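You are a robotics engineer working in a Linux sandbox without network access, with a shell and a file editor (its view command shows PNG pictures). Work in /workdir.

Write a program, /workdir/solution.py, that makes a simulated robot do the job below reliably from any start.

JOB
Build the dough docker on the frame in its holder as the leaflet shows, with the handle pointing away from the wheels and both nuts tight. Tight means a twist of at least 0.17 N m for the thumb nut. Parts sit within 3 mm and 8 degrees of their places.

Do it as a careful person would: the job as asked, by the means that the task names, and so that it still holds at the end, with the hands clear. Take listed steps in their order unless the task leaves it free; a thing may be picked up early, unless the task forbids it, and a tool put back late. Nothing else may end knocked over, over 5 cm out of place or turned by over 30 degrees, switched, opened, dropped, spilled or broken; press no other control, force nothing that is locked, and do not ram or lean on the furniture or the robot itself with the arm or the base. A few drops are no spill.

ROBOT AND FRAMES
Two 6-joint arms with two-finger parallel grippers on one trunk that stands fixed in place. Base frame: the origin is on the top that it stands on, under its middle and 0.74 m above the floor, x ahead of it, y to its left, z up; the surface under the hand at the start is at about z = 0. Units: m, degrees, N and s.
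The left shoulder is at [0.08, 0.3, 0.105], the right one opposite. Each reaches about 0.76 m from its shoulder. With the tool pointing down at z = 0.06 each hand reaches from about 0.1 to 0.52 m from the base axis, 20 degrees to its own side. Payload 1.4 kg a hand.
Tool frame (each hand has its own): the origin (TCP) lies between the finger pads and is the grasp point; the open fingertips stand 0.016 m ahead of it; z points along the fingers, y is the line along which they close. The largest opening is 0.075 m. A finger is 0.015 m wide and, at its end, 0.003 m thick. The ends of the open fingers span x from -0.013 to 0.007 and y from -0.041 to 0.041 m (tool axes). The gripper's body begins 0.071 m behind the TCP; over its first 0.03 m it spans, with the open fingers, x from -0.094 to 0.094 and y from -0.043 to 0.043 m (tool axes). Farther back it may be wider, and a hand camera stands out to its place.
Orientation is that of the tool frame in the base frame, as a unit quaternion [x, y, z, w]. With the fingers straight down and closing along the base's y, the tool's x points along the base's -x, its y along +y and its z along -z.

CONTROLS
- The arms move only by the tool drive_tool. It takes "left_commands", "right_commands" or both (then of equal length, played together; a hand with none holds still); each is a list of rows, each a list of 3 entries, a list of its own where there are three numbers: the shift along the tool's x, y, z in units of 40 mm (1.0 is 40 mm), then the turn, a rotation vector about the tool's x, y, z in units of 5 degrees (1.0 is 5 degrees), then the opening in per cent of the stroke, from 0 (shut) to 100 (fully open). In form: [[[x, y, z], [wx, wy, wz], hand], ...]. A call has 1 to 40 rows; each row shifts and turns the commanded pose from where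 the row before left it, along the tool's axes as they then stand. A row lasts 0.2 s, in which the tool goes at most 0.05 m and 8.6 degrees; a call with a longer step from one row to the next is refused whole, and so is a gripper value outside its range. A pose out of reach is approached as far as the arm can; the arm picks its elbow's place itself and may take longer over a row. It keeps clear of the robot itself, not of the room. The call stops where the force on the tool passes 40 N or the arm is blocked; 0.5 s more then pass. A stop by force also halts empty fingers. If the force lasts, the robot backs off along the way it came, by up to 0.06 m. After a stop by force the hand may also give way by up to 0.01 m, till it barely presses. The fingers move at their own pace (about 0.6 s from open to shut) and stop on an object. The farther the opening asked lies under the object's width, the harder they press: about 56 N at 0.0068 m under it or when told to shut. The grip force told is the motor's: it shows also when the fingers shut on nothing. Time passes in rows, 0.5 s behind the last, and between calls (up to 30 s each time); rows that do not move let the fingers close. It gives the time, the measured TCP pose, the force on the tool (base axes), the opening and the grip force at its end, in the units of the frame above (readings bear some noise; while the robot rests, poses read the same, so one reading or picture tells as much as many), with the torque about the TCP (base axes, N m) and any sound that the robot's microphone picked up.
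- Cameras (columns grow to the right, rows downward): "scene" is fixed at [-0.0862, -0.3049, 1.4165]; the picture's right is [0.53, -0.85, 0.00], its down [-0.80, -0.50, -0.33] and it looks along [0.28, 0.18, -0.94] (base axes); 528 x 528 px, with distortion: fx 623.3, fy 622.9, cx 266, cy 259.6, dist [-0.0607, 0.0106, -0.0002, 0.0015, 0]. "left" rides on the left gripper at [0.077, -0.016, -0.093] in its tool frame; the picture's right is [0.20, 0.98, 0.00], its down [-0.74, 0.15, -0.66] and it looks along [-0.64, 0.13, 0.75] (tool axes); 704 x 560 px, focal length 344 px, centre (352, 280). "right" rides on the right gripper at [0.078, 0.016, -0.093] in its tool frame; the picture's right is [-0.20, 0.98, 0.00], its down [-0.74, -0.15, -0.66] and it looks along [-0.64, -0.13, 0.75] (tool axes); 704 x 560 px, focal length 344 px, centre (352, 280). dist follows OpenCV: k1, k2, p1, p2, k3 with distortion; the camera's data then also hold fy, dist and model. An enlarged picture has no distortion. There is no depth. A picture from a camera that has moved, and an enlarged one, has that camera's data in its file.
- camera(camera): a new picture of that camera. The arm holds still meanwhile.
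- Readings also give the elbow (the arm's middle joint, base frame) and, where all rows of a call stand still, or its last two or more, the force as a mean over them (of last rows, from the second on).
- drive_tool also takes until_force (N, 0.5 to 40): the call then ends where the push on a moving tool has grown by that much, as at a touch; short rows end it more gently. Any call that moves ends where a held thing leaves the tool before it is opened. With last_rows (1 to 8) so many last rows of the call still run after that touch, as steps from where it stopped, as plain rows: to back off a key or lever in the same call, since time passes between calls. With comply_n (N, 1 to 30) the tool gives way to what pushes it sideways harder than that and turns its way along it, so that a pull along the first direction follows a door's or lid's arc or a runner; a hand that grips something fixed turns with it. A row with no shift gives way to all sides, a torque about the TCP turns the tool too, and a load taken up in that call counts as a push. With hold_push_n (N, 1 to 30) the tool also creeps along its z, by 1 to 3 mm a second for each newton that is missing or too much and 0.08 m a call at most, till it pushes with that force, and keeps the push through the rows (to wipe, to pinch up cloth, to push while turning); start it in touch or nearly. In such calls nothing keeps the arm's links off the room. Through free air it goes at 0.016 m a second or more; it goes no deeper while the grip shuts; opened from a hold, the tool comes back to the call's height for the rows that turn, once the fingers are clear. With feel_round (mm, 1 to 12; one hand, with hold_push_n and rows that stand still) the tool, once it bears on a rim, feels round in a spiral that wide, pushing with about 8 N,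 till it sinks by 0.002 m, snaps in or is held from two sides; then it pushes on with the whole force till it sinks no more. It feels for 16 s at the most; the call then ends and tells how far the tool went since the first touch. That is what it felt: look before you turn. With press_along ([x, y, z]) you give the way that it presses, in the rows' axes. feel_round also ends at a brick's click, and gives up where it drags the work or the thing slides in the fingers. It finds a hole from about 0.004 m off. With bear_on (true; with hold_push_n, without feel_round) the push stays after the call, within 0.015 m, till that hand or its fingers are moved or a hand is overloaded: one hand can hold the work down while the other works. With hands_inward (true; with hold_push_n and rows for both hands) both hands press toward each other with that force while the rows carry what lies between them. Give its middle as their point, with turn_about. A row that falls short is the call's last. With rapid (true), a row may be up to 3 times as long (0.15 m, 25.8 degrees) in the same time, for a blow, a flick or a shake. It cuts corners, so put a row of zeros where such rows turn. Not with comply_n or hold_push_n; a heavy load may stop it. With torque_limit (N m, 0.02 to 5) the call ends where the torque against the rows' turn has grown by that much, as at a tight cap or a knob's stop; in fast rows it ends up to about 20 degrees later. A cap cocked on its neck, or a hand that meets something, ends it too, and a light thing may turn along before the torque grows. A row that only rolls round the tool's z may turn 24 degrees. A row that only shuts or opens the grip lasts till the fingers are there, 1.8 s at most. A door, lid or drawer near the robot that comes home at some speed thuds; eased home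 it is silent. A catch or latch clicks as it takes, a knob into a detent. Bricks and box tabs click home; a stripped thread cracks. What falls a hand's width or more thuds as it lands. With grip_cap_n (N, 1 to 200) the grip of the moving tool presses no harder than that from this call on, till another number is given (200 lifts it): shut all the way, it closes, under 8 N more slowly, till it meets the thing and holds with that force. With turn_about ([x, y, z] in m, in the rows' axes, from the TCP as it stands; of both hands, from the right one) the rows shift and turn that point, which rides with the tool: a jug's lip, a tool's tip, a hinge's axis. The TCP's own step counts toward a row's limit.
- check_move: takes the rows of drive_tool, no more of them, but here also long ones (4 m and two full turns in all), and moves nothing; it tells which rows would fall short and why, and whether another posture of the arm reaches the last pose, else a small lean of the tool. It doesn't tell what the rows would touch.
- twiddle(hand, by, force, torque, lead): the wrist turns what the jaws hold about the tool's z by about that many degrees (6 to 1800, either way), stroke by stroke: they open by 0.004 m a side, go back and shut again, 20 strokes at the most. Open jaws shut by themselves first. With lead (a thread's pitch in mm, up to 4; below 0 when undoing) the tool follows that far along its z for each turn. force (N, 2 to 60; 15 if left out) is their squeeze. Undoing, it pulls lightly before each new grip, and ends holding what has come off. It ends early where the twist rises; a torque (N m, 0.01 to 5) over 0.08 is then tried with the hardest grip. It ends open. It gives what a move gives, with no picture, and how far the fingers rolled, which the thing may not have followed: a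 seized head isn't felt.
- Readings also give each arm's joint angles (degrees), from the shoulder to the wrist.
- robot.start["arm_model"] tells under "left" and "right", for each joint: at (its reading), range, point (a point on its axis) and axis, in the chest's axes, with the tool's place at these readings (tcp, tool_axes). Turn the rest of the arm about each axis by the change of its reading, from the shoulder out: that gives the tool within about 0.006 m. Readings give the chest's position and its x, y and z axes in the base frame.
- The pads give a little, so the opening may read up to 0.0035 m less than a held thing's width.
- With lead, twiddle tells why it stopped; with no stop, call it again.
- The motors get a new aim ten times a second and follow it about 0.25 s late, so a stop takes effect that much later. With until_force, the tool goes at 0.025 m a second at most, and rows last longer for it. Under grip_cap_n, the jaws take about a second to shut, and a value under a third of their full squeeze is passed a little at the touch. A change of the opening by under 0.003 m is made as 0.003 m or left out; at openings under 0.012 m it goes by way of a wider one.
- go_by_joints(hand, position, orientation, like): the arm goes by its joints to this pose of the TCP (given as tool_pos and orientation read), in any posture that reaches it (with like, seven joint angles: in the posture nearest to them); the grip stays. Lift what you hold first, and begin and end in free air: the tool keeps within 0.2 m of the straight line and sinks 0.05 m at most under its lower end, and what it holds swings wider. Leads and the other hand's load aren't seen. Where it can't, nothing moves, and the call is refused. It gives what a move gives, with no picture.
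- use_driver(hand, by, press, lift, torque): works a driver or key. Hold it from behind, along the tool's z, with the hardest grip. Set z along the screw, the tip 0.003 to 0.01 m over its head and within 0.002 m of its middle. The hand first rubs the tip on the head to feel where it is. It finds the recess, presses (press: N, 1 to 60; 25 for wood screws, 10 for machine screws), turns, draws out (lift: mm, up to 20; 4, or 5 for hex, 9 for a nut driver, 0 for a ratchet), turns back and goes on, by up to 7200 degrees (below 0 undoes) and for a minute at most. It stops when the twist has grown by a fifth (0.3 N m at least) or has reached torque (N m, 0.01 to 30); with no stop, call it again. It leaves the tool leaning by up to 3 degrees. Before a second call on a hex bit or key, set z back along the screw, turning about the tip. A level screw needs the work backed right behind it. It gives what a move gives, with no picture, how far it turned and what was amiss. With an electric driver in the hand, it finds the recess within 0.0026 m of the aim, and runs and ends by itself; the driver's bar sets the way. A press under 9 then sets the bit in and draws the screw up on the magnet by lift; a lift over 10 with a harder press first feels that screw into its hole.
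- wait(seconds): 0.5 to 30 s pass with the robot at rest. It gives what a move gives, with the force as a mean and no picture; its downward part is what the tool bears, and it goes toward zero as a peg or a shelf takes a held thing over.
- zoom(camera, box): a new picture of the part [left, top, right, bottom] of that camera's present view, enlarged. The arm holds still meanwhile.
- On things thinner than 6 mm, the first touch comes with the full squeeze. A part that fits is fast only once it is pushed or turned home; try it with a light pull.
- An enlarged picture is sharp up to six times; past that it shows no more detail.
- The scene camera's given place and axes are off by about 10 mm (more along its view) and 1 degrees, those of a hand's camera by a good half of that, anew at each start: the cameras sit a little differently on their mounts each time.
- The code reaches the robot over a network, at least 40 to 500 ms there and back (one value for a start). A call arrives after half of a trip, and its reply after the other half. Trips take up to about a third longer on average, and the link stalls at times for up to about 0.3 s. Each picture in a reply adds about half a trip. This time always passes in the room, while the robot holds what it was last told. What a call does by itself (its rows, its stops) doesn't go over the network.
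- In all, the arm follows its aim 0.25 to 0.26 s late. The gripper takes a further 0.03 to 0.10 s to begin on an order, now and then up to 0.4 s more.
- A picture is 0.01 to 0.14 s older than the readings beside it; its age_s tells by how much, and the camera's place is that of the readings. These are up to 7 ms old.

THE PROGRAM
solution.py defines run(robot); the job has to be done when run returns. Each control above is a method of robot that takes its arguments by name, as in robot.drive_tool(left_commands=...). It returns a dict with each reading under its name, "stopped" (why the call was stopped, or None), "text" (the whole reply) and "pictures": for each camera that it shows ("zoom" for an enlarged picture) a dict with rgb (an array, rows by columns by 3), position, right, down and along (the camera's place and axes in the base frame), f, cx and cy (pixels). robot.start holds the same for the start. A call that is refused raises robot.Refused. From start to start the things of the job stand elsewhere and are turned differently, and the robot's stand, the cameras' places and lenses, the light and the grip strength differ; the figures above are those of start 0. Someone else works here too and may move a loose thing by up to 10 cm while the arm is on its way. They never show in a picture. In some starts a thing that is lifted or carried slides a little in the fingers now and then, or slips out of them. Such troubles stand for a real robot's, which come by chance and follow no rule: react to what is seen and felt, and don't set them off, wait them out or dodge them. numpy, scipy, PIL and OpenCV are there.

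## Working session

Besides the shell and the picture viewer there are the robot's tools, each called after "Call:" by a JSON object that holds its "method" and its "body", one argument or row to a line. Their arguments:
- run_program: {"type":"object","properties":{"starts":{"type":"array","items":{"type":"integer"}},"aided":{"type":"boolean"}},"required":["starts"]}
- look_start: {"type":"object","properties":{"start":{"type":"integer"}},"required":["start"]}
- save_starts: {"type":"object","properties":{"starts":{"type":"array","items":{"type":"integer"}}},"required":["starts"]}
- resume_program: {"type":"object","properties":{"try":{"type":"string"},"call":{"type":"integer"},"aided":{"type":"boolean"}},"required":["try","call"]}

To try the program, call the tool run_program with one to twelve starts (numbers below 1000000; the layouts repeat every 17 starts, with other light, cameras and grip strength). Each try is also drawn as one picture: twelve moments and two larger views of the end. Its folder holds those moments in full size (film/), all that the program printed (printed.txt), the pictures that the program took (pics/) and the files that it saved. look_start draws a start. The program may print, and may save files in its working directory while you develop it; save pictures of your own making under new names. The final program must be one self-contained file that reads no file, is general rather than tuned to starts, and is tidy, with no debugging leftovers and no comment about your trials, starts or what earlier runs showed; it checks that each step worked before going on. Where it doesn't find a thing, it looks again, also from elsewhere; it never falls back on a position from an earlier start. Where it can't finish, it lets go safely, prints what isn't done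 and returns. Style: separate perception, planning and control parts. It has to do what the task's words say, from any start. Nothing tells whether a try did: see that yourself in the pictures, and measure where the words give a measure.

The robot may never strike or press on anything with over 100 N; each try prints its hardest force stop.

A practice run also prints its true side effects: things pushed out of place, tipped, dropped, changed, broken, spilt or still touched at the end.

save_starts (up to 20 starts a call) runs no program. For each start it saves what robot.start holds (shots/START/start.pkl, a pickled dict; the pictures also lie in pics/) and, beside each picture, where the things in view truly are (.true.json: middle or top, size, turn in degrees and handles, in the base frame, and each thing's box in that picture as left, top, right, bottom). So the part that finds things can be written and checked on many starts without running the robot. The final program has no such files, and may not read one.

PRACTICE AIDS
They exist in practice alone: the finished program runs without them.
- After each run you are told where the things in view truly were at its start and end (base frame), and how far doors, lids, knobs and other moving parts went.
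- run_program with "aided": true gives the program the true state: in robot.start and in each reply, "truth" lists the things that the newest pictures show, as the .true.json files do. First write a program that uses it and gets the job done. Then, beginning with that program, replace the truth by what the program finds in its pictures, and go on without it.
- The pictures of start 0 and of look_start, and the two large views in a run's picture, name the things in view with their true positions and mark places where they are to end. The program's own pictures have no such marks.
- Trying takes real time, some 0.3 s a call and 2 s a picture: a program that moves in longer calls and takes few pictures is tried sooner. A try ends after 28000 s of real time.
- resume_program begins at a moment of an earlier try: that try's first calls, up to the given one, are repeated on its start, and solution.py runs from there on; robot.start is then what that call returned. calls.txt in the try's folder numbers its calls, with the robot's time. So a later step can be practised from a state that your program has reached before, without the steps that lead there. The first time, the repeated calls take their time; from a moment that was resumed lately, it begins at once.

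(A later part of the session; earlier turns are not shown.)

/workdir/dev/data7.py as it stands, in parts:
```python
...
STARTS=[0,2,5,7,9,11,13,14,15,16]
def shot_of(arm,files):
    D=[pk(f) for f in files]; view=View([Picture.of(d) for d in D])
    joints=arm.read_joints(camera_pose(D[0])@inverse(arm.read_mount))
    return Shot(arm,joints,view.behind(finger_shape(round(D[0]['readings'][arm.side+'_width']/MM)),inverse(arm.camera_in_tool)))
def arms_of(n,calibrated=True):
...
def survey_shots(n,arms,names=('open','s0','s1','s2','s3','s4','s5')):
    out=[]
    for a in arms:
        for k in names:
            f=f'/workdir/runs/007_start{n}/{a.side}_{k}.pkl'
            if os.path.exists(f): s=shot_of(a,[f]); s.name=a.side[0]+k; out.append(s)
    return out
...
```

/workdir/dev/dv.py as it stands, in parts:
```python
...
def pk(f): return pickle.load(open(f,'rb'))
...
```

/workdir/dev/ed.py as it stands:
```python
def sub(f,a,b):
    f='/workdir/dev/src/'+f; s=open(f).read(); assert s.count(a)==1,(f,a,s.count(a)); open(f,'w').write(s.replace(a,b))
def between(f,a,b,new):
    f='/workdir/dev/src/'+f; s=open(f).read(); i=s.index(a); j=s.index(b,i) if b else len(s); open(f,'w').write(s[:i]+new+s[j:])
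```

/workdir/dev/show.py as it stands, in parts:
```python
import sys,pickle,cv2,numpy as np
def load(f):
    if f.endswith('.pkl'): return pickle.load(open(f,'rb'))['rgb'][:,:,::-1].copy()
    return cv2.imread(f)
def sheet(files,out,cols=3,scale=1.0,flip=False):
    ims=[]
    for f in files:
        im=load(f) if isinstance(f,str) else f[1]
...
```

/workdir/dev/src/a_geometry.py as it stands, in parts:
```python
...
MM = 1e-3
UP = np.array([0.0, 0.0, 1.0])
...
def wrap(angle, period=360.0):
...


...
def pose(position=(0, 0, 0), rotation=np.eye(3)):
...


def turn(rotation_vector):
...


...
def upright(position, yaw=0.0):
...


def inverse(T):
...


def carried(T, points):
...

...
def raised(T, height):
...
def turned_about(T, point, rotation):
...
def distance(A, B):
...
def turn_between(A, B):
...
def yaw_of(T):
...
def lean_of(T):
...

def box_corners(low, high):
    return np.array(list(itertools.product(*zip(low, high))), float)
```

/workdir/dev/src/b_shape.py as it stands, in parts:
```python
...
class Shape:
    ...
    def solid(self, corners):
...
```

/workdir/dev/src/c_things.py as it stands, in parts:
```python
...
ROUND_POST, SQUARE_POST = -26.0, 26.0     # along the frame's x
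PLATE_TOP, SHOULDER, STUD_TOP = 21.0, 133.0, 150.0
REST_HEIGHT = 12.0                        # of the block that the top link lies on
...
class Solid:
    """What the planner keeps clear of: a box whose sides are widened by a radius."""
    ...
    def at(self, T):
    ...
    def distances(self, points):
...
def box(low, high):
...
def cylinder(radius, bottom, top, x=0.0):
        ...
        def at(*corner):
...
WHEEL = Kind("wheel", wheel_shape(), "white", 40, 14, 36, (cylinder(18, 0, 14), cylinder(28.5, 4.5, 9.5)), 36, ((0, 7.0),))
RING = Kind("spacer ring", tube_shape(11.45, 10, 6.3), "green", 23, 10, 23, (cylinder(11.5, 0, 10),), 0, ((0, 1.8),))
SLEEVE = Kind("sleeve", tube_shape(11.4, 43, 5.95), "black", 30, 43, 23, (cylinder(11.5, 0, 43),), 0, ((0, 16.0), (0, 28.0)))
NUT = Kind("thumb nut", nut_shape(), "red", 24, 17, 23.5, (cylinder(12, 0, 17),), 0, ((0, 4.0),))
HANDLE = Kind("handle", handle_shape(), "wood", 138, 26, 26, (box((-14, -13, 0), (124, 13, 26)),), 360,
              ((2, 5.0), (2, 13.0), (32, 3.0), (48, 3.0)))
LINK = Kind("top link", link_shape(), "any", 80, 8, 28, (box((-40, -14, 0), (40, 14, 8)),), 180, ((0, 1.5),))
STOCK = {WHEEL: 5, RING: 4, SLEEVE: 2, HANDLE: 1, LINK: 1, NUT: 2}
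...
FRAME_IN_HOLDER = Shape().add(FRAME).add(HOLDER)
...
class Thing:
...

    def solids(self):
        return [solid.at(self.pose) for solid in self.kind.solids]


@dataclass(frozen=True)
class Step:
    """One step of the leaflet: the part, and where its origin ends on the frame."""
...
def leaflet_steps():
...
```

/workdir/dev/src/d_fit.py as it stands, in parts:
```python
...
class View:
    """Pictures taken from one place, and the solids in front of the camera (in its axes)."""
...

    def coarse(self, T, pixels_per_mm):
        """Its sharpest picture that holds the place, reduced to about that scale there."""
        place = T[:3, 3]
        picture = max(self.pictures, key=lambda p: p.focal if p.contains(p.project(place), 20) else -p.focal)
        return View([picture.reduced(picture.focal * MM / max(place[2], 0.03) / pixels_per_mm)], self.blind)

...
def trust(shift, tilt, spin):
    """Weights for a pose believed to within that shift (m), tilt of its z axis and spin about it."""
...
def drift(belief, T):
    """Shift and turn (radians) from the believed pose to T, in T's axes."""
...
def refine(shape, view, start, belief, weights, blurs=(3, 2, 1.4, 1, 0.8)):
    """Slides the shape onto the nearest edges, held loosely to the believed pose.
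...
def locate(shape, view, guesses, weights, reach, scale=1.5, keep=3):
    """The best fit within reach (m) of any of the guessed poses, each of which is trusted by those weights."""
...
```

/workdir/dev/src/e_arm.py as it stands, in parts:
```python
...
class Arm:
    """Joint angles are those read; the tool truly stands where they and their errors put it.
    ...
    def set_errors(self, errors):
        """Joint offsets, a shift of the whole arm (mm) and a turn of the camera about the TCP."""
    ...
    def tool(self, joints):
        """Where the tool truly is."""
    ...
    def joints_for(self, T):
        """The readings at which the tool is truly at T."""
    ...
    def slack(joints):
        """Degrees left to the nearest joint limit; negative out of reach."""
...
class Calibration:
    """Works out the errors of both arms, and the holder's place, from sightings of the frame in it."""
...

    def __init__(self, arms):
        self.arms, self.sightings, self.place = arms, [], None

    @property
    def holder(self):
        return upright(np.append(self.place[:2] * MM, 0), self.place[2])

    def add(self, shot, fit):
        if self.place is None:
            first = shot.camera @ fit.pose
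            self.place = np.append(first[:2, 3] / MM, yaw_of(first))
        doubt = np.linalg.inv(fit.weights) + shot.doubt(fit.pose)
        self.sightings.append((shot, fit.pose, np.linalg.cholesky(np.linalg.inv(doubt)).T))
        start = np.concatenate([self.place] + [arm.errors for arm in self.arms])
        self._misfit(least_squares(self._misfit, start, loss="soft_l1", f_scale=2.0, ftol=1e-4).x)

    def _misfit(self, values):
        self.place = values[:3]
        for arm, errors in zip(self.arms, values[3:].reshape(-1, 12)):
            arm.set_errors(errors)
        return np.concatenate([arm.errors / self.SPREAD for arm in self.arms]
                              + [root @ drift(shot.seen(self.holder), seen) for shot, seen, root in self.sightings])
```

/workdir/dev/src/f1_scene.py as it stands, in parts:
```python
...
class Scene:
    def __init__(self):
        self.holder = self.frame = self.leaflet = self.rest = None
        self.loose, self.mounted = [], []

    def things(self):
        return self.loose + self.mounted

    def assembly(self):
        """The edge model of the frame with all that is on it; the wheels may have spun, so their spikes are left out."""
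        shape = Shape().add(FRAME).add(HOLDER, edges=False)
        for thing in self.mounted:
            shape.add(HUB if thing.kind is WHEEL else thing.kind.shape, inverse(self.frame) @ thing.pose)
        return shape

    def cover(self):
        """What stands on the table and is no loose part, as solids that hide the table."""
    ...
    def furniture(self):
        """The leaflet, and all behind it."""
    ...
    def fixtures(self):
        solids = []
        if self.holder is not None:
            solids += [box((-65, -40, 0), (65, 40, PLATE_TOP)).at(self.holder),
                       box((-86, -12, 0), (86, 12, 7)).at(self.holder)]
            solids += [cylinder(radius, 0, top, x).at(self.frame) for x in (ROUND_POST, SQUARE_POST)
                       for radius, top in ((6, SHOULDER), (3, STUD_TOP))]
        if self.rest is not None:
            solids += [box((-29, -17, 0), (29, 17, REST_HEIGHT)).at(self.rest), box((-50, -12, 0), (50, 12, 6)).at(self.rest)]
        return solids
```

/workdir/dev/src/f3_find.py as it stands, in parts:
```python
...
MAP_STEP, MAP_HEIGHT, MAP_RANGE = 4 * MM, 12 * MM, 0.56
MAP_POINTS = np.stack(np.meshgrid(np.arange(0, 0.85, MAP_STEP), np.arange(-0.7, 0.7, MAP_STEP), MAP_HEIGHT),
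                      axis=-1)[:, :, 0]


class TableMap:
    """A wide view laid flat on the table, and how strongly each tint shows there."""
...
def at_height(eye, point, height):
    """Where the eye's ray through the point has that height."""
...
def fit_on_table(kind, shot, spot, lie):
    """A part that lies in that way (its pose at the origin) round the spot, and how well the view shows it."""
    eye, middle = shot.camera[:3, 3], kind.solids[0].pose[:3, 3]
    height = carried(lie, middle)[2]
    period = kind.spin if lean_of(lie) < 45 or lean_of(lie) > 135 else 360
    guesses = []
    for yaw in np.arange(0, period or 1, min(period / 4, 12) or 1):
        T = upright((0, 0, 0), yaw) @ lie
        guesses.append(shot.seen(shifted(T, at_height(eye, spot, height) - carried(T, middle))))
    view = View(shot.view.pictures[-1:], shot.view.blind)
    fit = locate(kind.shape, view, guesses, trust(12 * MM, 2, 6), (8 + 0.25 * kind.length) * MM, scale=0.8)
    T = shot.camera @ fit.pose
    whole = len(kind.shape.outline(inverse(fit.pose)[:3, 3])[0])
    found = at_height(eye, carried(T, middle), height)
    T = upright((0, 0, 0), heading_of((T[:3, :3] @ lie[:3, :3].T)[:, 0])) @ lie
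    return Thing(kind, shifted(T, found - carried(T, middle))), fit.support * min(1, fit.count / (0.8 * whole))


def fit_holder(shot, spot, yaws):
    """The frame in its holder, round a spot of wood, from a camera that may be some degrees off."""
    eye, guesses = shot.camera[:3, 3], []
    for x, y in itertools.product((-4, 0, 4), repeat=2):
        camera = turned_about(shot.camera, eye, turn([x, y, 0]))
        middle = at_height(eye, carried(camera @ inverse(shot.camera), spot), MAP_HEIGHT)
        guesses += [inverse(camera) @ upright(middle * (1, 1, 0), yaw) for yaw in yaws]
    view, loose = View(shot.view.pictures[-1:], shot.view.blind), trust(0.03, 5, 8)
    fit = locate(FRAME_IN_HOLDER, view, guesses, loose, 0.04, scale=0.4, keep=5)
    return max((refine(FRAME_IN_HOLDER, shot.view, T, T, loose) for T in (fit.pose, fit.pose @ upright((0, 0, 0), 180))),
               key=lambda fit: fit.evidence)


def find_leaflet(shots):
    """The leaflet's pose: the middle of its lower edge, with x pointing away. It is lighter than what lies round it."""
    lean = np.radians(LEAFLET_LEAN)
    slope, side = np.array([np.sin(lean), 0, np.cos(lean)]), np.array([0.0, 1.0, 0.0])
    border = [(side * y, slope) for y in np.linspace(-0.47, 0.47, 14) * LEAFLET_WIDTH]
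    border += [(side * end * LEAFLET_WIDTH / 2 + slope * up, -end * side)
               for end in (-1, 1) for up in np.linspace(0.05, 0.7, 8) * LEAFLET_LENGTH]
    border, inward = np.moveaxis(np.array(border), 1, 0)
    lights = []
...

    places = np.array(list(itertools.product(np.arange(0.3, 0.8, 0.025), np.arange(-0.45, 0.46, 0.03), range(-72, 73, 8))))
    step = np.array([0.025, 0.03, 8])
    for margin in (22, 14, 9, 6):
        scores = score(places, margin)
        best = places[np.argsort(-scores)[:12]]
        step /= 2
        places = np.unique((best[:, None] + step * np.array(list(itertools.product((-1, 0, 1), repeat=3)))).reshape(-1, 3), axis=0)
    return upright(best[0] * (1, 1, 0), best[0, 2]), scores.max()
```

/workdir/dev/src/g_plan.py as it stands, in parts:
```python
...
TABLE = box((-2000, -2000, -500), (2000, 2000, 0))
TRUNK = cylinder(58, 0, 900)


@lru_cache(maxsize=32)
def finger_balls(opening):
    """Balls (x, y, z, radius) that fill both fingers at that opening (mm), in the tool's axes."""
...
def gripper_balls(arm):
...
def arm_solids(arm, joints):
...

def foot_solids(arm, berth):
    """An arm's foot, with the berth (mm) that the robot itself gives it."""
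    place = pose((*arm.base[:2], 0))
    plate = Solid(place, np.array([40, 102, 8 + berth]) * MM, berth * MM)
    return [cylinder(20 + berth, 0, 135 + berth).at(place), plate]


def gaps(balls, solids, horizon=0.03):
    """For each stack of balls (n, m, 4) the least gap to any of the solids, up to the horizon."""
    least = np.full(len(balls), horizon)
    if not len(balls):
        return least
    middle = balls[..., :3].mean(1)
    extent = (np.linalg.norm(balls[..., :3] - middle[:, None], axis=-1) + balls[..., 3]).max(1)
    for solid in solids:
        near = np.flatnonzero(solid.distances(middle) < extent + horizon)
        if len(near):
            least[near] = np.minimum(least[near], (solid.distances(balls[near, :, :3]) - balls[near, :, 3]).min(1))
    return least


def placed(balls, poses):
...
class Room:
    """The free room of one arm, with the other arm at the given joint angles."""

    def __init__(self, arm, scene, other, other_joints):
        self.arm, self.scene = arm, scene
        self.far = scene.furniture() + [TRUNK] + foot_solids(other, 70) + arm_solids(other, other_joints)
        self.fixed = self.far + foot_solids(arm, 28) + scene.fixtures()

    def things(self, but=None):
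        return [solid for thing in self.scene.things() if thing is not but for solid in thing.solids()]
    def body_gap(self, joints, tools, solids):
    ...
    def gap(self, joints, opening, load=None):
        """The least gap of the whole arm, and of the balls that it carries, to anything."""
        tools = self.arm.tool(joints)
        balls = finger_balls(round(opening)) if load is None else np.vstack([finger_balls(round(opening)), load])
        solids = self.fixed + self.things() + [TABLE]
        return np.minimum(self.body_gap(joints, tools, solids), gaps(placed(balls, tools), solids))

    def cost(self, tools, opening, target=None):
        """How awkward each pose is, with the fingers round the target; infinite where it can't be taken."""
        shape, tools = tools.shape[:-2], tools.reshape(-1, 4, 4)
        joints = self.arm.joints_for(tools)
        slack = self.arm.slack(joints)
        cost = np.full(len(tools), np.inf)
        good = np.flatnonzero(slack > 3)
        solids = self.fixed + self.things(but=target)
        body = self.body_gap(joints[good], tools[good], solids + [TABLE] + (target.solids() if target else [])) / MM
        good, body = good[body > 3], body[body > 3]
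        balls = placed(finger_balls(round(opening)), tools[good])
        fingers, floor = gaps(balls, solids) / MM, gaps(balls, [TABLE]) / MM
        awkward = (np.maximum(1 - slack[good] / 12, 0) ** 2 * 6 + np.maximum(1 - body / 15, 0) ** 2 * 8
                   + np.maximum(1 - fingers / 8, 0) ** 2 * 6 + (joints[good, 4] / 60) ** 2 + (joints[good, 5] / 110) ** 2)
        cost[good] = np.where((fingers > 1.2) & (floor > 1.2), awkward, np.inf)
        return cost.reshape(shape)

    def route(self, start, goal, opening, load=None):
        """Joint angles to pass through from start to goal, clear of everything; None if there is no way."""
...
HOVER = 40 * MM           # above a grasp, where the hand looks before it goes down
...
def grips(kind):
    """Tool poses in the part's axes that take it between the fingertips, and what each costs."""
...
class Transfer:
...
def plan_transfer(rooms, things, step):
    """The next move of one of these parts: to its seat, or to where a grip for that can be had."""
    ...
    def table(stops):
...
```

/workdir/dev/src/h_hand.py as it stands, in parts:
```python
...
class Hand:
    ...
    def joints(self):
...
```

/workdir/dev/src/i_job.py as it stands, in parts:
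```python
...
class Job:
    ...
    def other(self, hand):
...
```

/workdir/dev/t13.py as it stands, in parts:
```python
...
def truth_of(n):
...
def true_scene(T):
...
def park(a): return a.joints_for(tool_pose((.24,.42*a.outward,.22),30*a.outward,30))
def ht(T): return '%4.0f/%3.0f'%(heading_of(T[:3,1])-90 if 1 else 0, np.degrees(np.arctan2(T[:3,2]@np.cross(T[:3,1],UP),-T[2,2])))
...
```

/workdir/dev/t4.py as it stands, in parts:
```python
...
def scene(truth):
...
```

View /workdir/start0/pics/000_scene.png

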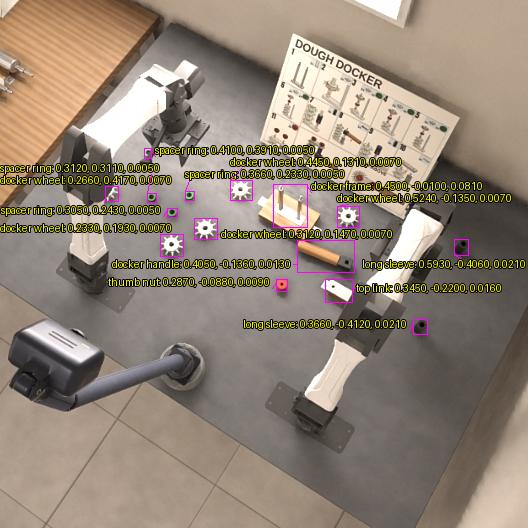

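```bash
cd /workdir/dev; export OMP_NUM_THREADS=1; ls ../shots/2/pics; python - <<'E'
import pickle,numpy as np,cv2
from show import sheet
np.set_printoptions(precision=2,suppress=True,linewidth=200)
ims=[]
for n in range(17):
    st=pickle.load(open(f'/workdir/shots/{n}/start.pkl','rb')); p=st['pictures'].get('scene')
    if p is None: print(n,'none'); continue
    print(n,p['rgb'].shape,np.array(p['position']),np.array(p['along']),round(p['f']),p.get('dist'))
    if n in(1,2,5,7,11,13): ims.append((str(n),p['rgb'][:,:,::-1].copy()))
sheet(ims,'/tmp/s.png',3,.7)
E
ls ../runs/007_start2 | head -80
```

```text
000_left.json
000_left.png
000_left.true.json
000_right.json
000_right.png
000_right.true.json
000_scene.json
000_scene.png
000_scene.true.json
0 (528, 528, 3) [-0.09 -0.3   1.42] [ 0.28  0.18 -0.94] 623 [-0.06  0.01 -0.    0.    0.  ]
1 (528, 528, 3) [0.13 0.01 1.09] [ 0.22 -0.01 -0.98] 605 [-0.06  0.01 -0.    0.    0.  ]
2 (528, 528, 3) [-0.46  0.94  0.66] [ 0.6  -0.69 -0.4 ] 663 [-0.06  0.01 -0.    0.    0.  ]
3 (528, 528, 3) [ 0.06 -0.2   1.05] [ 0.31  0.11 -0.94] 452 [-0.06  0.01 -0.    0.    0.  ]
4 (528, 528, 3) [-0.08  0.14  1.39] [ 0.34 -0.08 -0.94] 663 [-0.06  0.01 -0.    0.    0.  ]
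5 (528, 528, 3) [-0.29  1.65  0.55] [ 0.33 -0.91 -0.24] 663 [-0.06  0.01 -0.    0.    0.  ]
6 (528, 528, 3) [-0.19  0.15  1.38] [ 0.38 -0.04 -0.93] 663 [-0.06  0.01 -0.    0.    0.  ]
7 (528, 528, 3) [-0.07  0.08  1.44] [ 0.32 -0.09 -0.94] 610 [-0.06  0.01 -0.    0.    0.  ]
8 (528, 528, 3) [-0.06  0.18  1.12] [ 0.33 -0.08 -0.94] 580 [-0.06  0.01 -0.    0.    0.  ]
9 (528, 528, 3) [-0.15  0.61  0.76] [ 0.6  -0.48 -0.64] 523 [-0.06  0.01 -0.    0.    0.  ]
10 (528, 528, 3) [-0.1  -0.53  0.86] [ 0.47  0.49 -0.73] 460 [-0.06  0.01 -0.    0.    0.  ]
11 (528, 528, 3) [-0.38  0.12  0.37] [ 0.94 -0.13 -0.3 ] 556 [-0.06  0.01 -0.    0.    0.  ]
12 (528, 528, 3) [-0.19 -0.09  1.43] [ 0.39  0.07 -0.92] 599 [-0.06  0.01 -0.    0.    0.  ]
13 (528, 528, 3) [-1.11  0.33  0.73] [ 0.9  -0.24 -0.36] 663 [-0.06  0.01 -0.    0.    0.  ]
14 (528, 528, 3) [-0.68  1.37  0.48] [ 0.55 -0.81 -0.19] 663 [-0.06  0.01 -0.    0.    0.  ]
15 (528, 528, 3) [-0.15  0.    1.37] [ 0.37  0.1  -0.92] 617 [-0.06  0.01 -0.    0.    0.  ]
16 (528, 528, 3) [0.1  0.26 1.05] [ 0.27 -0.22 -0.94] 530 [-0.06  0.01 -0.    0.    0.  ]
calls.txt
film
film.png
left_f0.pkl
left_f0_z.pkl
left_f1.pkl
left_f1_z.pkl
left_f2.pkl
left_f2_z.pkl
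left_f3.pkl
left_f3_z.pkl
left_f4.pkl
left_f4_z.pkl
left_f5.pkl
left_f5_z.pkl
left_half.pkl
left_half_z.pkl
left_open.pkl
left_open_z.pkl
left_s0.pkl
left_s1.pkl
left_s2.pkl
left_s3.pkl
left_s4.pkl
left_s5.pkl
left_shut.pkl
left_shut_z.pkl
left_t0.pkl
left_t1.pkl
left_t2.pkl
log.txt
pics
printed.txt
right_f0.pkl
right_f0_z.pkl
right_f1.pkl
right_f1_z.pkl
right_f2.pkl
right_f2_z.pkl
right_f3.pkl
right_f3_z.pkl
right_f4.pkl
right_f4_z.pkl
right_f5.pkl
right_f5_z.pkl
right_half.pkl
right_half_z.pkl
right_open.pkl
right_open_z.pkl
right_s0.pkl
right_s1.pkl
right_s2.pkl
right_s3.pkl
right_s4.pkl
right_s5.pkl
right_shut.pkl
right_shut_z.pkl
right_t0.pkl
right_t1.pkl
right_t2.pkl
solution.py
truth.json
```

View /tmp/s.png

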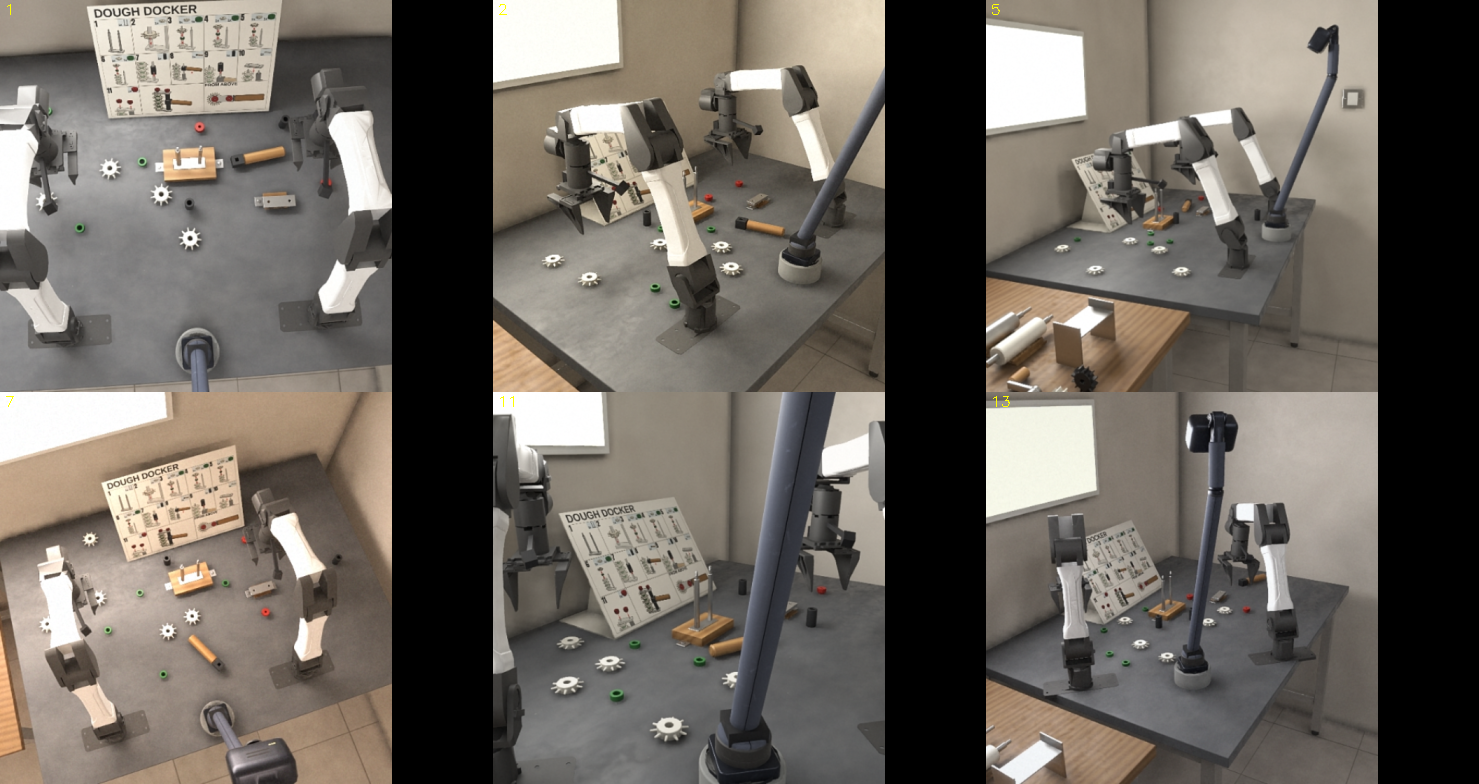

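```bash
cd /workdir/dev; export OMP_NUM_THREADS=1; cp -r src /tmp/src_before; python - <<'E'
from ed import *
# ---- geometry / things
sub('a_geometry.py','''def box_corners(''','''def spun_about_z(T, angle):
    return T @ upright((0, 0, 0), angle)


def box_corners(''')
sub('c_things.py','''    def solids(self):
        return [solid.at(self.pose) for solid in self.kind.solids]
''','''    def solids(self):
        return [solid.at(self.pose) for solid in self.kind.solids]

    def gap_to(self, point):
        return min(solid.distances(point) for solid in self.solids())
''')
# ---- calibration: vote on which way round the frame stands
between('e_arm.py','''    def __init__(self, arms):
        self.arms, self.sightings''',None,'''    def __init__(self, arms):
        self.arms, self.sightings, self.place = arms, [], None
        self.vote = 0.0      # for the frame standing as first seen, and not end for end

    def standing(self, turned):
        return upright(np.append(self.place[:2] * MM, 0), self.place[2] + 180 * turned)

    @property
    def holder(self):
        return self.standing(self.vote < 0)

    def count(self, arm):
        return sum(sighting[0].arm is arm for sighting in self.sightings)

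    def add(self, shot, fit, lead):
        """Takes in a fit, whose evidence is ahead by that lead of the same fit end for end."""
        seen = shot.camera @ fit.pose
        if self.place is None:
            self.place = np.append(seen[:2, 3] / MM, yaw_of(seen))
        turned = abs(wrap(yaw_of(seen) - self.place[2])) > 90
        self.vote += -lead if turned else lead
        doubt = np.linalg.inv(fit.weights) + shot.doubt(fit.pose)
        self.sightings.append((shot, turned, fit.pose, np.linalg.cholesky(np.linalg.inv(doubt)).T))
        start = np.concatenate([self.place] + [arm.errors for arm in self.arms])
        self._misfit(least_squares(self._misfit, start, loss="soft_l1", f_scale=2.0, ftol=1e-4).x)

    def _misfit(self, values):
        self.place = values[:3]
        for arm, errors in zip(self.arms, values[3:].reshape(-1, 12)):
            arm.set_errors(errors)
        return np.concatenate([arm.errors / self.SPREAD for arm in self.arms]
                              + [root @ drift(shot.seen(self.standing(turned)), seen)
                                 for shot, turned, seen, root in self.sightings])


''')
sub('f1_scene.py','''        self.loose, self.mounted = [], []

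    def things(self):
        return self.loose + self.mounted
''','''        self.loose, self.mounted = [], []

    def things(self):
        return self.loose + self.mounted

    def missing(self, kind):
        return STOCK[kind] - sum(thing.kind is kind for thing in self.things())

    def is_free(self, point, margin):
        return all(thing.gap_to(point) > margin for thing in self.loose)
''')
sub('f1_scene.py','''        solids = []
        if self.holder is not None:
            solids += [box((-65, -40, 0), (65, 40, PLATE_TOP)).at(self.holder),
                       box((-86, -12, 0), (86, 12, 7)).at(self.holder)]
            solids += [cylinder(radius, 0, top, x).at(self.frame) for x in (ROUND_POST, SQUARE_POST)
                       for radius, top in ((6, SHOULDER), (3, STUD_TOP))]
''','''        """The holder, the frame and the link's block; till the frame is found, all the room between the hands."""
        if self.holder is None:
            return [box((330, -200, 0), (900, 200, STUD_TOP))]
        solids = [box((-65, -40, 0), (65, 40, PLATE_TOP)).at(self.holder), box((-86, -12, 0), (86, 12, 7)).at(self.holder)]
        solids += [cylinder(radius, 0, top, x).at(self.frame) for x in (ROUND_POST, SQUARE_POST)
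                   for radius, top in ((6, SHOULDER), (3, STUD_TOP))]
''')
between('f3_find.py','def fit_holder(','def find_leaflet(','''def lies_of(kind, fallen):
    """The ways in which a part may lie on the table, as its poses at the origin."""
    lies = [pose(UP * REST_HEIGHT * MM)] if kind is LINK else []
    if fallen or not lies:
        lies.append(np.eye(4))
    if fallen and kind not in (WHEEL, LINK):
        lies.append(pose(UP * kind.width / 2 * MM, turn([90, 0, 0])))
    if fallen and kind is NUT:
        lies.append(pose(UP * kind.height * MM, turn([180, 0, 0])))
    return lies


def find_parts(maps, scene, fallen):
    """Adds to the scene those of the missing parts that the maps show, the best shown first."""
    for kind, least in LEAST_SUPPORT.items():
        if not scene.missing(kind):
            continue
        spots = [spot for table in maps for spot in table.spots(kind.tint, min(kind.length, 60))]
        tried, found = [], []
        for _, shot, spot in sorted(spots, key=lambda spot: -spot[0]):
            if len(tried) >= 12 + 5 * scene.missing(kind):
                break
            if scene.is_free(spot, 6 * MM) and sum(np.linalg.norm(spot - other) < 0.025 for other in tried) < 3:
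                tried.append(spot)
                found += [fit_on_table(kind, shot, spot, lie) for lie in lies_of(kind, fallen)]
        for thing, support in sorted(found, key=lambda find: -find[1]):
            if support > least and scene.missing(kind) and scene.is_free(thing.middle, 10 * MM):
                note("found", kind.name, round(support, 2), thing.middle[:2] / MM, round(lean_of(thing.pose)), versus(kind, thing.pose))  # DBG
                scene.loose.append(thing)
                if kind is LINK and scene.rest is None:
                    scene.rest = upright(thing.pose[:3, 3] * (1, 1, 0), yaw_of(thing.pose))


def either_way(view, T):
    """The frame in its holder near that pose, the better way round, and its lead in evidence over the other."""
    worse, better = sorted((refine(FRAME_IN_HOLDER, view, start, start, trust(0.03, 5, 8))
                            for start in (T, spun_about_z(T, 180))), key=lambda fit: fit.evidence)
    return better, better.evidence - worse.evidence


def find_holder(maps):
    """The frame in its holder, at one of the largest patches of wood, from cameras that may be some degrees off."""
    spots = sorted((spot for table in maps for spot in table.spots("wood", 100)), key=lambda spot: -spot[0])
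    for _, shot, spot in spots[:6]:
        eye, guesses = shot.camera[:3, 3], []
        for x, y in itertools.product((-4, 0, 4), repeat=2):
            camera = turned_about(shot.camera, eye, turn([x, y, 0]))
            middle = at_height(eye, carried(camera @ inverse(shot.camera), spot), MAP_HEIGHT)
            guesses += [inverse(camera) @ upright(middle * (1, 1, 0), yaw) for yaw in range(0, 180, 15)]
        view = shot.view.wide()
        fit, _ = either_way(view, locate(FRAME_IN_HOLDER, view, guesses, trust(0.03, 5, 8), 0.04, scale=0.4, keep=5).pose)
        note("holder", round(fit.support, 2), fit.count, versus(None, shot.camera @ fit.pose))  # DBG
        if fit.support > 0.55 and fit.count > 150:
            seen = shot.camera @ fit.pose
            return upright(seen[:3, 3] * (1, 1, 0), yaw_of(seen))
    return None


def sight_holder(shot, holder, roughly):
    """The frame in its holder from close by; roughly tells that the camera may still be some degrees off."""
    if roughly:
        pivot = shot.arm.tool(shot.joints)[:3, 3]
        guesses = [shot.seen(turned_about(holder, pivot, turn([x, y, 0]))) for x in range(-6, 7, 3) for y in range(-6, 7, 3)]
        fit = locate(FRAME_IN_HOLDER, shot.view.wide(), guesses, trust(0.03, 5, 5), 0.03, scale=0.7, keep=5)
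    else:
        fit = locate(FRAME_IN_HOLDER, shot.view, [shot.seen(holder)], trust(0.01, 2, 2), 0.008, scale=0.8, keep=2)
    return either_way(shot.view, fit.pose)


''')
sub('f3_find.py','''                      axis=-1)[:, :, 0]
''','''                      axis=-1)[:, :, 0]
LEAST_SUPPORT = {HANDLE: 0.58, WHEEL: 0.45, NUT: 0.45, RING: 0.45, SLEEVE: 0.5, LINK: 0.66}
''')
sub('f3_find.py','''    view = View(shot.view.pictures[-1:], shot.view.blind)
    fit = locate(kind.shape, view, guesses,''','''    fit = locate(kind.shape, shot.view.wide(), guesses,''')
sub('d_fit.py','''    def coarse(self, T''','''    def wide(self):
        return View(self.pictures[-1:], self.blind)

    def coarse(self, T''')
sub('f3_find.py','''    return upright(best[0] * (1, 1, 0), best[0, 2]), scores.max()''','''    return upright(best[0] * (1, 1, 0), best[0, 2]) if scores.max() > 6 else None

''')
E
cat > t31.py <<'E'
from data7 import *
def note(*a):
    if a[0]=='holder' or a[0]=='found' and a[2]<.6: print('   ',*a)
def versus(*a): return ''
import t13; t13.note=note; t13.versus=versus
for n in map(int,sys.argv[1:]) if sys.argv[1:] else STARTS:
    tr=true_scene(truth_of(n)); arms,_=arms_of(n,False); S=survey_shots(n,arms); t=time.time(); print('start',n)
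    sc=Scene(); sc.leaflet=find_leaflet(S); sc.holder=find_holder([TableMap(s,sc.cover()) for s in S]); cal=Calibration(arms); leads=[]
    for a in arms:
        for i in (0,1,3,4,5):
            f=f'/workdir/runs/007_start{n}/{a.side}_f{i}'
            if not os.path.exists(f+'.pkl'): continue
            shot=shot_of(a,[f+'_z.pkl',f+'.pkl']); fit,lead=sight_holder(shot,sc.holder,not cal.count(a)); S.append(shot)
            leads.append('%.2f/%+.0f'%(fit.support,lead*np.sign(90-abs(wrap(yaw_of(shot.camera@fit.pose)-yaw_of(tr.holder))))))
            if fit.support>.45: cal.add(shot,fit,lead); sc.holder=cal.holder
    sc.frame=sc.holder; print('   ',*leads,(sc.holder-tr.holder)[:2,3]/MM,round(wrap(yaw_of(sc.holder)-yaw_of(tr.holder)),1))
    sc.leaflet=find_leaflet(S); t1=time.time(); find_parts([TableMap(s,sc.cover()) for s in S],sc,False)
    for x in sc.loose:
        d=min([np.linalg.norm(x.middle-y.middle) for y in tr.loose if y.kind is x.kind]+[9])
        if d>.008: print('    off',x.kind.name,x.middle[:2],round(d/MM))
    print('    missing',[(k.name,sc.missing(k)) for k in STOCK if sc.missing(k)],'truth has',len(tr.loose),'%.0fs %.0fs'%(t1-t,time.time()-t1))
E
python t31.py 0 2 5 7 9 > /tmp/a.txt 2>&1 & python t31.py 11 13 14 15 16 > /tmp/b.txt 2>&1; wait; cat /tmp/a.txt /tmp/b.txt
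```

```text
start 0
    holder 0.76 302 
    0.78/+209 0.75/+254 0.58/+80 0.68/+139 0.63/+91 0.77/+155 0.77/+246 0.72/+211 0.59/+142 0.69/+161 [1.12 0.12] -0.0
    missing [] truth has 15 6s 16s
start 2
    holder 0.75 558 
    0.77/+228 0.75/+261 0.46/+76 0.59/+104 0.52/+56 0.79/+265 0.77/+287 0.68/+152 0.64/+106 0.64/+118 [ 4.11 -0.39] -0.4
    found wheel 0.59 [341.73 127.21] 0 
    found wheel 0.58 [348.88 356.99] 0 
    found wheel 0.57 [131.37  97.72] 0 
    found wheel 0.56 [479.47 367.44] 0 
    missing [] truth has 15 6s 15s
start 5
    holder 0.7 293 
    0.69/+217 0.71/+236 0.66/+92 0.65/+119 0.59/+67 0.76/+180 0.74/+230 0.65/+118 0.59/+93 0.61/+89 [ 2.22 -1.12] -0.3
    found wheel 0.57 [434.91 496.58] 0 
    found wheel 0.57 [190.54 420.19] 0 
    off wheel [0.64 0.36] 8
    missing [] truth has 15 6s 16s
start 7
    holder 0.72 461 
    0.77/+181 0.74/+243 0.47/+72 0.66/+175 0.61/+106 0.79/+198 0.77/+284 0.71/+120 0.61/+128 0.63/+101 [ 3.2  -0.95] -0.1
    found wheel 0.56 [304.4   57.98] 0 
    found wheel 0.55 [327.1  -31.05] 0 
    off handle [ 0.2  -0.04] 9
    missing [('wheel', 1)] truth has 15 6s 15s
start 9
    holder 0.69 326 
    0.73/+178 0.75/+254 0.61/+139 0.63/+155 0.43/+15 0.79/+193 0.77/+264 0.71/+183 0.61/+119 0.63/+120 [1.18 0.51] -0.2
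    found wheel 0.59 [517.53 452.71] 0 
    found wheel 0.56 [312.66 321.44] 0 
    found wheel 0.56 [511.  323.7] 0 
    missing [] truth has 15 6s 14s
start 11
    holder 0.77 648 
    0.74/+231 0.73/+244 0.58/+90 0.58/+105 0.61/+86 0.81/+245 0.75/+278 0.64/+124 0.66/+144 0.57/+93 [2.65 0.33] -0.1
    found wheel 0.58 [124.89  82.75] 0 
    found wheel 0.58 [268.72 238.6 ] 0 
    found wheel 0.57 [337.36 164.24] 0 
    off handle [ 0.37 -0.09] 9
    off wheel [0.12 0.08] 11
    missing [] truth has 16 6s 14s
start 13
    holder 0.74 485 
    0.73/+77 0.73/+198 0.59/+94 0.69/+212 0.61/+116 0.71/+217 0.73/+243 0.65/+105 0.62/+130 0.60/+93 [ 0.05 -1.26] 0.2
    found wheel 0.57 [223.76 117.21] 0 
    found wheel 0.55 [129.82  45.73] 0 
    off wheel [0.41 0.13] 9
    off wheel [0.22 0.12] 19
    missing [] truth has 15 6s 15s
start 14
    holder 0.78 381 
    0.80/+182 0.77/+268 0.61/+102 0.65/+144 0.66/+117 0.79/+178 0.76/+251 0.67/+166 0.66/+156 0.64/+114 [-0.1 -0.9] -0.0
    found wheel 0.59 [478.65 -64.5 ] 0 
    missing [] truth has 15 6s 16s
start 15
    holder 0.73 458 
    0.75/+197 0.74/+249 0.55/+71 0.64/+138 0.62/+109 0.76/+215 0.76/+283 0.64/+136 0.49/+90 0.63/+103 [ 1.21 -0.9 ] -0.0
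    found wheel 0.57 [511.91 302.2 ] 0 
    found wheel 0.56 [167.5  221.44] 0 
    missing [('wheel', 1)] truth has 15 6s 15s
start 16
    holder 0.79 244 
    0.80/+181 0.78/+246 0.65/+120 0.65/+159 0.63/+115 0.77/+179 0.73/+256 0.64/+108 0.49/+77 0.61/+83 [ 2.  -0.2] 0.1
    missing [] truth has 15 6s 15s
```

```bash
cd /workdir/dev; export OMP_NUM_THREADS=1; python - <<'E'
from ed import *
between('g_plan.py','def foot_solids(','def gaps(','''def foot_solids(arm, berth):
    """An arm's foot, with a berth (mm) round it."""
    place = pose((*arm.base[:2], 0))
    plate = Solid(place, np.array([40, 102, 8 + berth]) * MM, berth * MM)
    return [cylinder(max(45, 20 + berth), 0, 135 + berth).at(place), plate]


''')
between('g_plan.py','''    def __init__(self, arm, scene, other, other_joints):''','''    def things(self''','''    def __init__(self, arm, scene, other, other_joints, shunned=()):
        self.arm, self.scene, self.shunned = arm, scene, shunned
        self.far = scene.furniture() + [TRUNK] + foot_solids(other, 10) + arm_solids(other, other_joints)
        self.fixed = self.far + foot_solids(arm, 10) + scene.fixtures()
        self.berths = foot_solids(other, 70) + foot_solids(arm, 28)     # where the robot may refuse to go

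''')
sub('g_plan.py','''    """The free room of one arm, with the other arm at the given joint angles."""''','''    """The free room of one arm, with the other arm at the given joint angles; shunned poses have failed before."""''')
sub('g_plan.py','''        solids = self.fixed + self.things() + [TABLE]
        return''','''        solids = self.fixed + self.things() + [TABLE.at(pose(UP * HEADROOM))]
        return''')
sub('g_plan.py','''TRUNK = cylinder(58, 0, 900)
''','''TRUNK = cylinder(58, 0, 900)
HEADROOM = 22 * MM        # kept over the table on the way, for parts that lie where they are not expected
''')
sub('g_plan.py','''        good = np.flatnonzero(slack > 3)
''','''        for T in self.shunned:
            alike = np.sum(tools[:, :3, :3] * T[:3, :3], axis=(1, 2)) > 1 + 2 * np.cos(np.radians(14))
            slack[alike & (np.linalg.norm(tools[:, :3, 3] - T[:3, 3], axis=1) < 0.025)] = 0
        good = np.flatnonzero(slack > 3)
''')
sub('g_plan.py','''        awkward = (np.maximum(1 - slack[good] / 12, 0) ** 2 * 6 + np.maximum(1 - body / 15, 0) ** 2 * 8
                   + np.maximum(1 - fingers / 8, 0) ** 2 * 6 + (joints[good, 4] / 60) ** 2 + (joints[good, 5] / 110) ** 2)
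''','''        berth = sum(np.maximum(10 - gaps(placed(part, tools[good]), self.berths) / MM, 0)
                    for part in (gripper_balls(self.arm), finger_balls(round(opening))))
        awkward = (np.maximum(1 - slack[good] / 12, 0) ** 2 * 6 + np.maximum(1 - body / 15, 0) ** 2 * 8 + 0.3 * berth
                   + np.maximum(1 - fingers / 8, 0) ** 2 * 6 + (joints[good, 4] / 60) ** 2 + (joints[good, 5] / 110) ** 2)
''')
E
cat > t32.py <<'E'
from t13 import *
N=pk('/workdir/runs/019_start0/near.pkl')
for n,kind,p in ((2,RING,(.138,.292)),(5,SLEEVE,(.11,-.19)),(13,RING,(.13,.16))):
    st=pk(f'/workdir/shots/{n}/start.pkl'); arms=[Arm(h,st) for h in ('left','right')]; s=true_scene(truth_of(n))
    th=min(s.loose,key=lambda t:np.linalg.norm(t.pose[:2,3]-p)); step=[x for x in leaflet_steps() if x.kind is kind][-1]; shun={a.side:[] for a in arms}
    print(n,[a.base for a in arms])
    for k in range(8):
        t=time.time(); rooms=[Room(a,s,b,park(b),shun[a.side]) for a,b in (arms,arms[::-1])]
        q=plan_transfer(rooms,[th],step)
        if not q: print('  NONE'); break
        c=[d for d in N if d['side']==q.arm.side and distance(d['T'],q.pick)<.03]; c.sort(key=lambda d:turn_between(d['T'],q.pick))
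        r=rooms[q.arm is arms[1]]; w=r.route(park(q.arm),q.arm.joints_for(raised(q.pick,HOVER)),37)
        print('  ',q.arm.side,ht(q.pick),'cost %.1f'%q.cost,q.mounts,[(ht(d['T']),d['ok']) for d in c[:2]],'route',w and len(w),'%.1fs'%(time.time()-t)); shun[q.arm.side].append(q.pick)
E
python t32.py
```

```text
2 [array([0.06, 0.3 , 0.1 ]), array([ 0.06, -0.3 ,  0.1 ])]
  NONE
5 [array([0.06, 0.3 , 0.1 ]), array([ 0.06, -0.3 ,  0.1 ])]
   right   23/  5 cost 13.9 False [('  26/  0', False), ('  26/ 10', False)] route 1 1.3s
   right   33/ -5 cost 14.5 False [('  34/  0', False), ('  34/-10', False)] route 1 1.3s
   right   13/ -5 cost 14.6 False [('  10/  0', False), ('  10/-10', False)] route 1 1.3s
   right -237/ -5 cost 14.6 False [('-238/  0', False), ('-238/-10', False)] route 1 1.4s
   right   23/-15 cost 16.3 False [('  26/-20', False), ('  26/-10', False)] route 1 1.4s
   right   -7/-10 cost 16.4 False [('  -6/-10', False), (' -14/-10', False)] route 1 1.3s
   right -227/-15 cost 16.6 False [('-230/-10', False), ('-230/-20', False)] route 1 1.3s
   right    3/-20 cost 17.9 False [('   2/-20', False), ('  10/-20', False)] route 1 1.3s
13 [array([0.06, 0.3 , 0.1 ]), array([ 0.06, -0.3 ,  0.1 ])]
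   left  -34/  5 cost 6.9 False [(' -31/  0', False), (' -31/ 10', False)] route 1 0.6s
   left -134/ 35 cost 8.0 True [('-135/ 30', True), ('-135/ 40', True)] route 1 0.6s
   left  -24/ 15 cost 8.4 False [(' -23/ 20', False), (' -23/ 10', False)] route 1 0.6s
   left -114/ 35 cost 8.8 True [('-111/ 30', False), ('-111/ 40', False)] route 1 0.6s
   left  -34/ 25 cost 8.9 False [(' -31/ 30', False), (' -31/ 20', False)] route 2 0.6s
   left  -44/ -5 cost 9.1 False [(' -47/  0', False), (' -47/-10', True)] route 2 0.6s
   left    6/ 35 cost 9.5 True [('   9/ 30', False), ('   9/ 40', False)] route 1 0.6s
   left  -24/ -5 cost 9.7 False [(' -23/  0', False), (' -23/-10', True)] route 1 0.6s
```

```bash
cd /workdir/dev; export OMP_NUM_THREADS=1; cat > t33.py <<'E'
from t13 import *
n,kind,p=2,RING,(.138,.292)
st=pk(f'/workdir/shots/{n}/start.pkl'); arms=[Arm(h,st) for h in ('left','right')]; s=true_scene(truth_of(n))
print([(t.kind.name,t.pose[:2,3]) for t in s.loose if np.linalg.norm(t.pose[:2,3]-p)<.25])
th=min(s.loose,key=lambda t:np.linalg.norm(t.pose[:2,3]-p)); G=grips(kind)[0]
for a,b,tilts,H in ((arms[1],arms[0],(50,55,60),range(105,160,10)),(arms[0],arms[1],(-45,-40,-35,-30),range(-20,50,10))):
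  r=Room(a,s,b,park(b))
  for tilt in tilts:
    for h in H:
        T=upright(th.pose[:3,3],h)@G[(tilt+50)//5]; q=a.joints_for(T[None]); g=lambda S:r.body_gap(q,T[None],S)[0]/MM; f=lambda S:gaps(placed(finger_balls(37),T[None]),S)[0]/MM
        print(a.side,tilt,h,'slack %.0f'%a.slack(q)[0],'none %.0f table %.0f things %.0f arm %.0f feet %.0f | fingers things %.0f feet %.0f'%(g([]),g([TABLE]),g(r.things()),g(arm_solids(b,park(b))),g(foot_solids(arms[0],10)),f(r.things(th)),f(foot_solids(arms[0],10))),r.cost(T[None],37,th))
E
python t33.py
```

```text
[('spacer ring', array([0.14, 0.29])), ('wheel', array([0.35, 0.36])), ('spacer ring', array([0.21, 0.28])), ('wheel', array([0.13, 0.1 ]))]
right 50 105 slack 48 none 30 table 2 things 9 arm -18 feet -9 | fingers things 30 feet 5 [inf]
right 50 115 slack 41 none 30 table 2 things 29 arm -11 feet -3 | fingers things 30 feet 5 [inf]
right 50 125 slack 32 none 30 table 2 things 30 arm -5 feet 4 | fingers things 28 feet 6 [inf]
right 50 135 slack 16 none 30 table 2 things 30 arm 2 feet 10 | fingers things 28 feet 7 [inf]
right 50 145 slack -90 none nan table nan things nan arm nan feet nan | fingers things 29 feet 9 [inf]
right 50 155 slack -90 none nan table nan things nan arm nan feet nan | fingers things 30 feet 12 [inf]
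right 55 105 slack 55 none 30 table -9 things 2 arm -9 feet -1 | fingers things 30 feet 6 [inf]
right 55 115 slack 49 none 30 table -9 things 26 arm -1 feet 6 | fingers things 27 feet 6 [inf]
right 55 125 slack 40 none 30 table -9 things 30 arm 5 feet 13 | fingers things 25 feet 7 [inf]
right 55 135 slack 25 none 30 table -9 things 30 arm 12 feet 20 | fingers things 24 feet 8 [inf]
right 55 145 slack -90 none nan table nan things nan arm nan feet nan | fingers things 25 feet 10 [inf]
right 55 155 slack -90 none nan table nan things nan arm nan feet nan | fingers things 28 feet 13 [inf]
right 60 105 slack 62 none 30 table -20 things 3 arm 1 feet 8 | fingers things 30 feet 6 [inf]
right 60 115 slack 53 none 30 table -20 things 26 arm 8 feet 16 | fingers things 25 feet 6 [inf]
right 60 125 slack 44 none 30 table -20 things 29 arm 16 feet 23 | fingers things 22 feet 7 [inf]
right 60 135 slack 32 none 30 table -20 things 28 arm 22 feet 30 | fingers things 20 feet 9 [inf]
right 60 145 slack 4 none 30 table -20 things 28 arm 27 feet 30 | fingers things 21 feet 11 [inf]
right 60 155 slack -90 none nan table nan things nan arm nan feet nan | fingers things 23 feet 14 [inf]
left -45 -20 slack 16 none -13 table -13 things -13 arm -13 feet -13 | fingers things -1 feet 13 [inf]
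left -45 -10 slack 16 none -11 table -11 things -11 arm -11 feet -11 | fingers things 8 feet 16 [inf]
left -45 0 slack 16 none -8 table -8 things -8 arm -8 feet -8 | fingers things -2 feet 20 [inf]
left -45 10 slack 16 none -4 table -7 things -4 arm -4 feet -4 | fingers things -3 feet 16 [inf]
left -45 20 slack 16 none -1 table -7 things -1 arm -1 feet -1 | fingers things -3 feet 13 [inf]
left -45 30 slack 17 none 1 table -7 things 1 arm 1 feet 1 | fingers things 5 feet 11 [inf]
left -45 40 slack 18 none 4 table -7 things 4 arm 4 feet 4 | fingers things 16 feet 9 [inf]
left -40 -20 slack 18 none -19 table -19 things -19 arm -19 feet -19 | fingers things 4 feet 13 [inf]
left -40 -10 slack 18 none -16 table -16 things -16 arm -16 feet -16 | fingers things 11 feet 16 [inf]
left -40 0 slack 18 none -13 table -13 things -13 arm -13 feet -13 | fingers things 4 feet 19 [inf]
left -40 10 slack 18 none -9 table -9 things -9 arm -9 feet -9 | fingers things 2 feet 16 [inf]
left -40 20 slack 18 none -5 table -5 things -5 arm -5 feet -5 | fingers things 2 feet 13 [inf]
left -40 30 slack 19 none -1 table -1 things -1 arm -1 feet -1 | fingers things 8 feet 10 [inf]
left -40 40 slack 20 none 2 table 2 things 2 arm 2 feet 2 | fingers things 16 feet 8 [inf]
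left -35 -20 slack 20 none -26 table -26 things -26 arm -26 feet -26 | fingers things 10 feet 12 [inf]
left -35 -10 slack 20 none -23 table -23 things -23 arm -23 feet -23 | fingers things 15 feet 15 [inf]
left -35 0 slack 20 none -19 table -19 things -19 arm -19 feet -19 | fingers things 9 feet 18 [inf]
left -35 10 slack 20 none -14 table -14 things -14 arm -14 feet -14 | fingers things 7 feet 15 [inf]
left -35 20 slack 20 none -9 table -9 things -9 arm -9 feet -9 | fingers things 7 feet 12 [inf]
left -35 30 slack 21 none -4 table -4 things -4 arm -4 feet -4 | fingers things 11 feet 10 [inf]
left -35 40 slack 21 none 1 table 1 things 1 arm 1 feet 1 | fingers things 18 feet 7 [inf]
left -30 -20 slack 22 none -33 table -33 things -33 arm -33 feet -33 | fingers things 15 feet 11 [inf]
left -30 -10 slack 21 none -29 table -29 things -29 arm -29 feet -29 | fingers things 20 feet 14 [inf]
left -30 0 slack 21 none -25 table -25 things -25 arm -25 feet -25 | fingers things 15 feet 18 [inf]
left -30 10 slack 22 none -19 table -19 things -19 arm -19 feet -19 | fingers things 11 feet 14 [inf]
left -30 20 slack 22 none -13 table -13 things -13 arm -13 feet -13 | fingers things 11 feet 11 [inf]
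left -30 30 slack 22 none -7 table -7 things -7 arm -7 feet -7 | fingers things 14 feet 9 [inf]
left -30 40 slack 23 none -1 table -1 things -1 arm -1 feet -1 | fingers things 20 feet 7 [inf]
```

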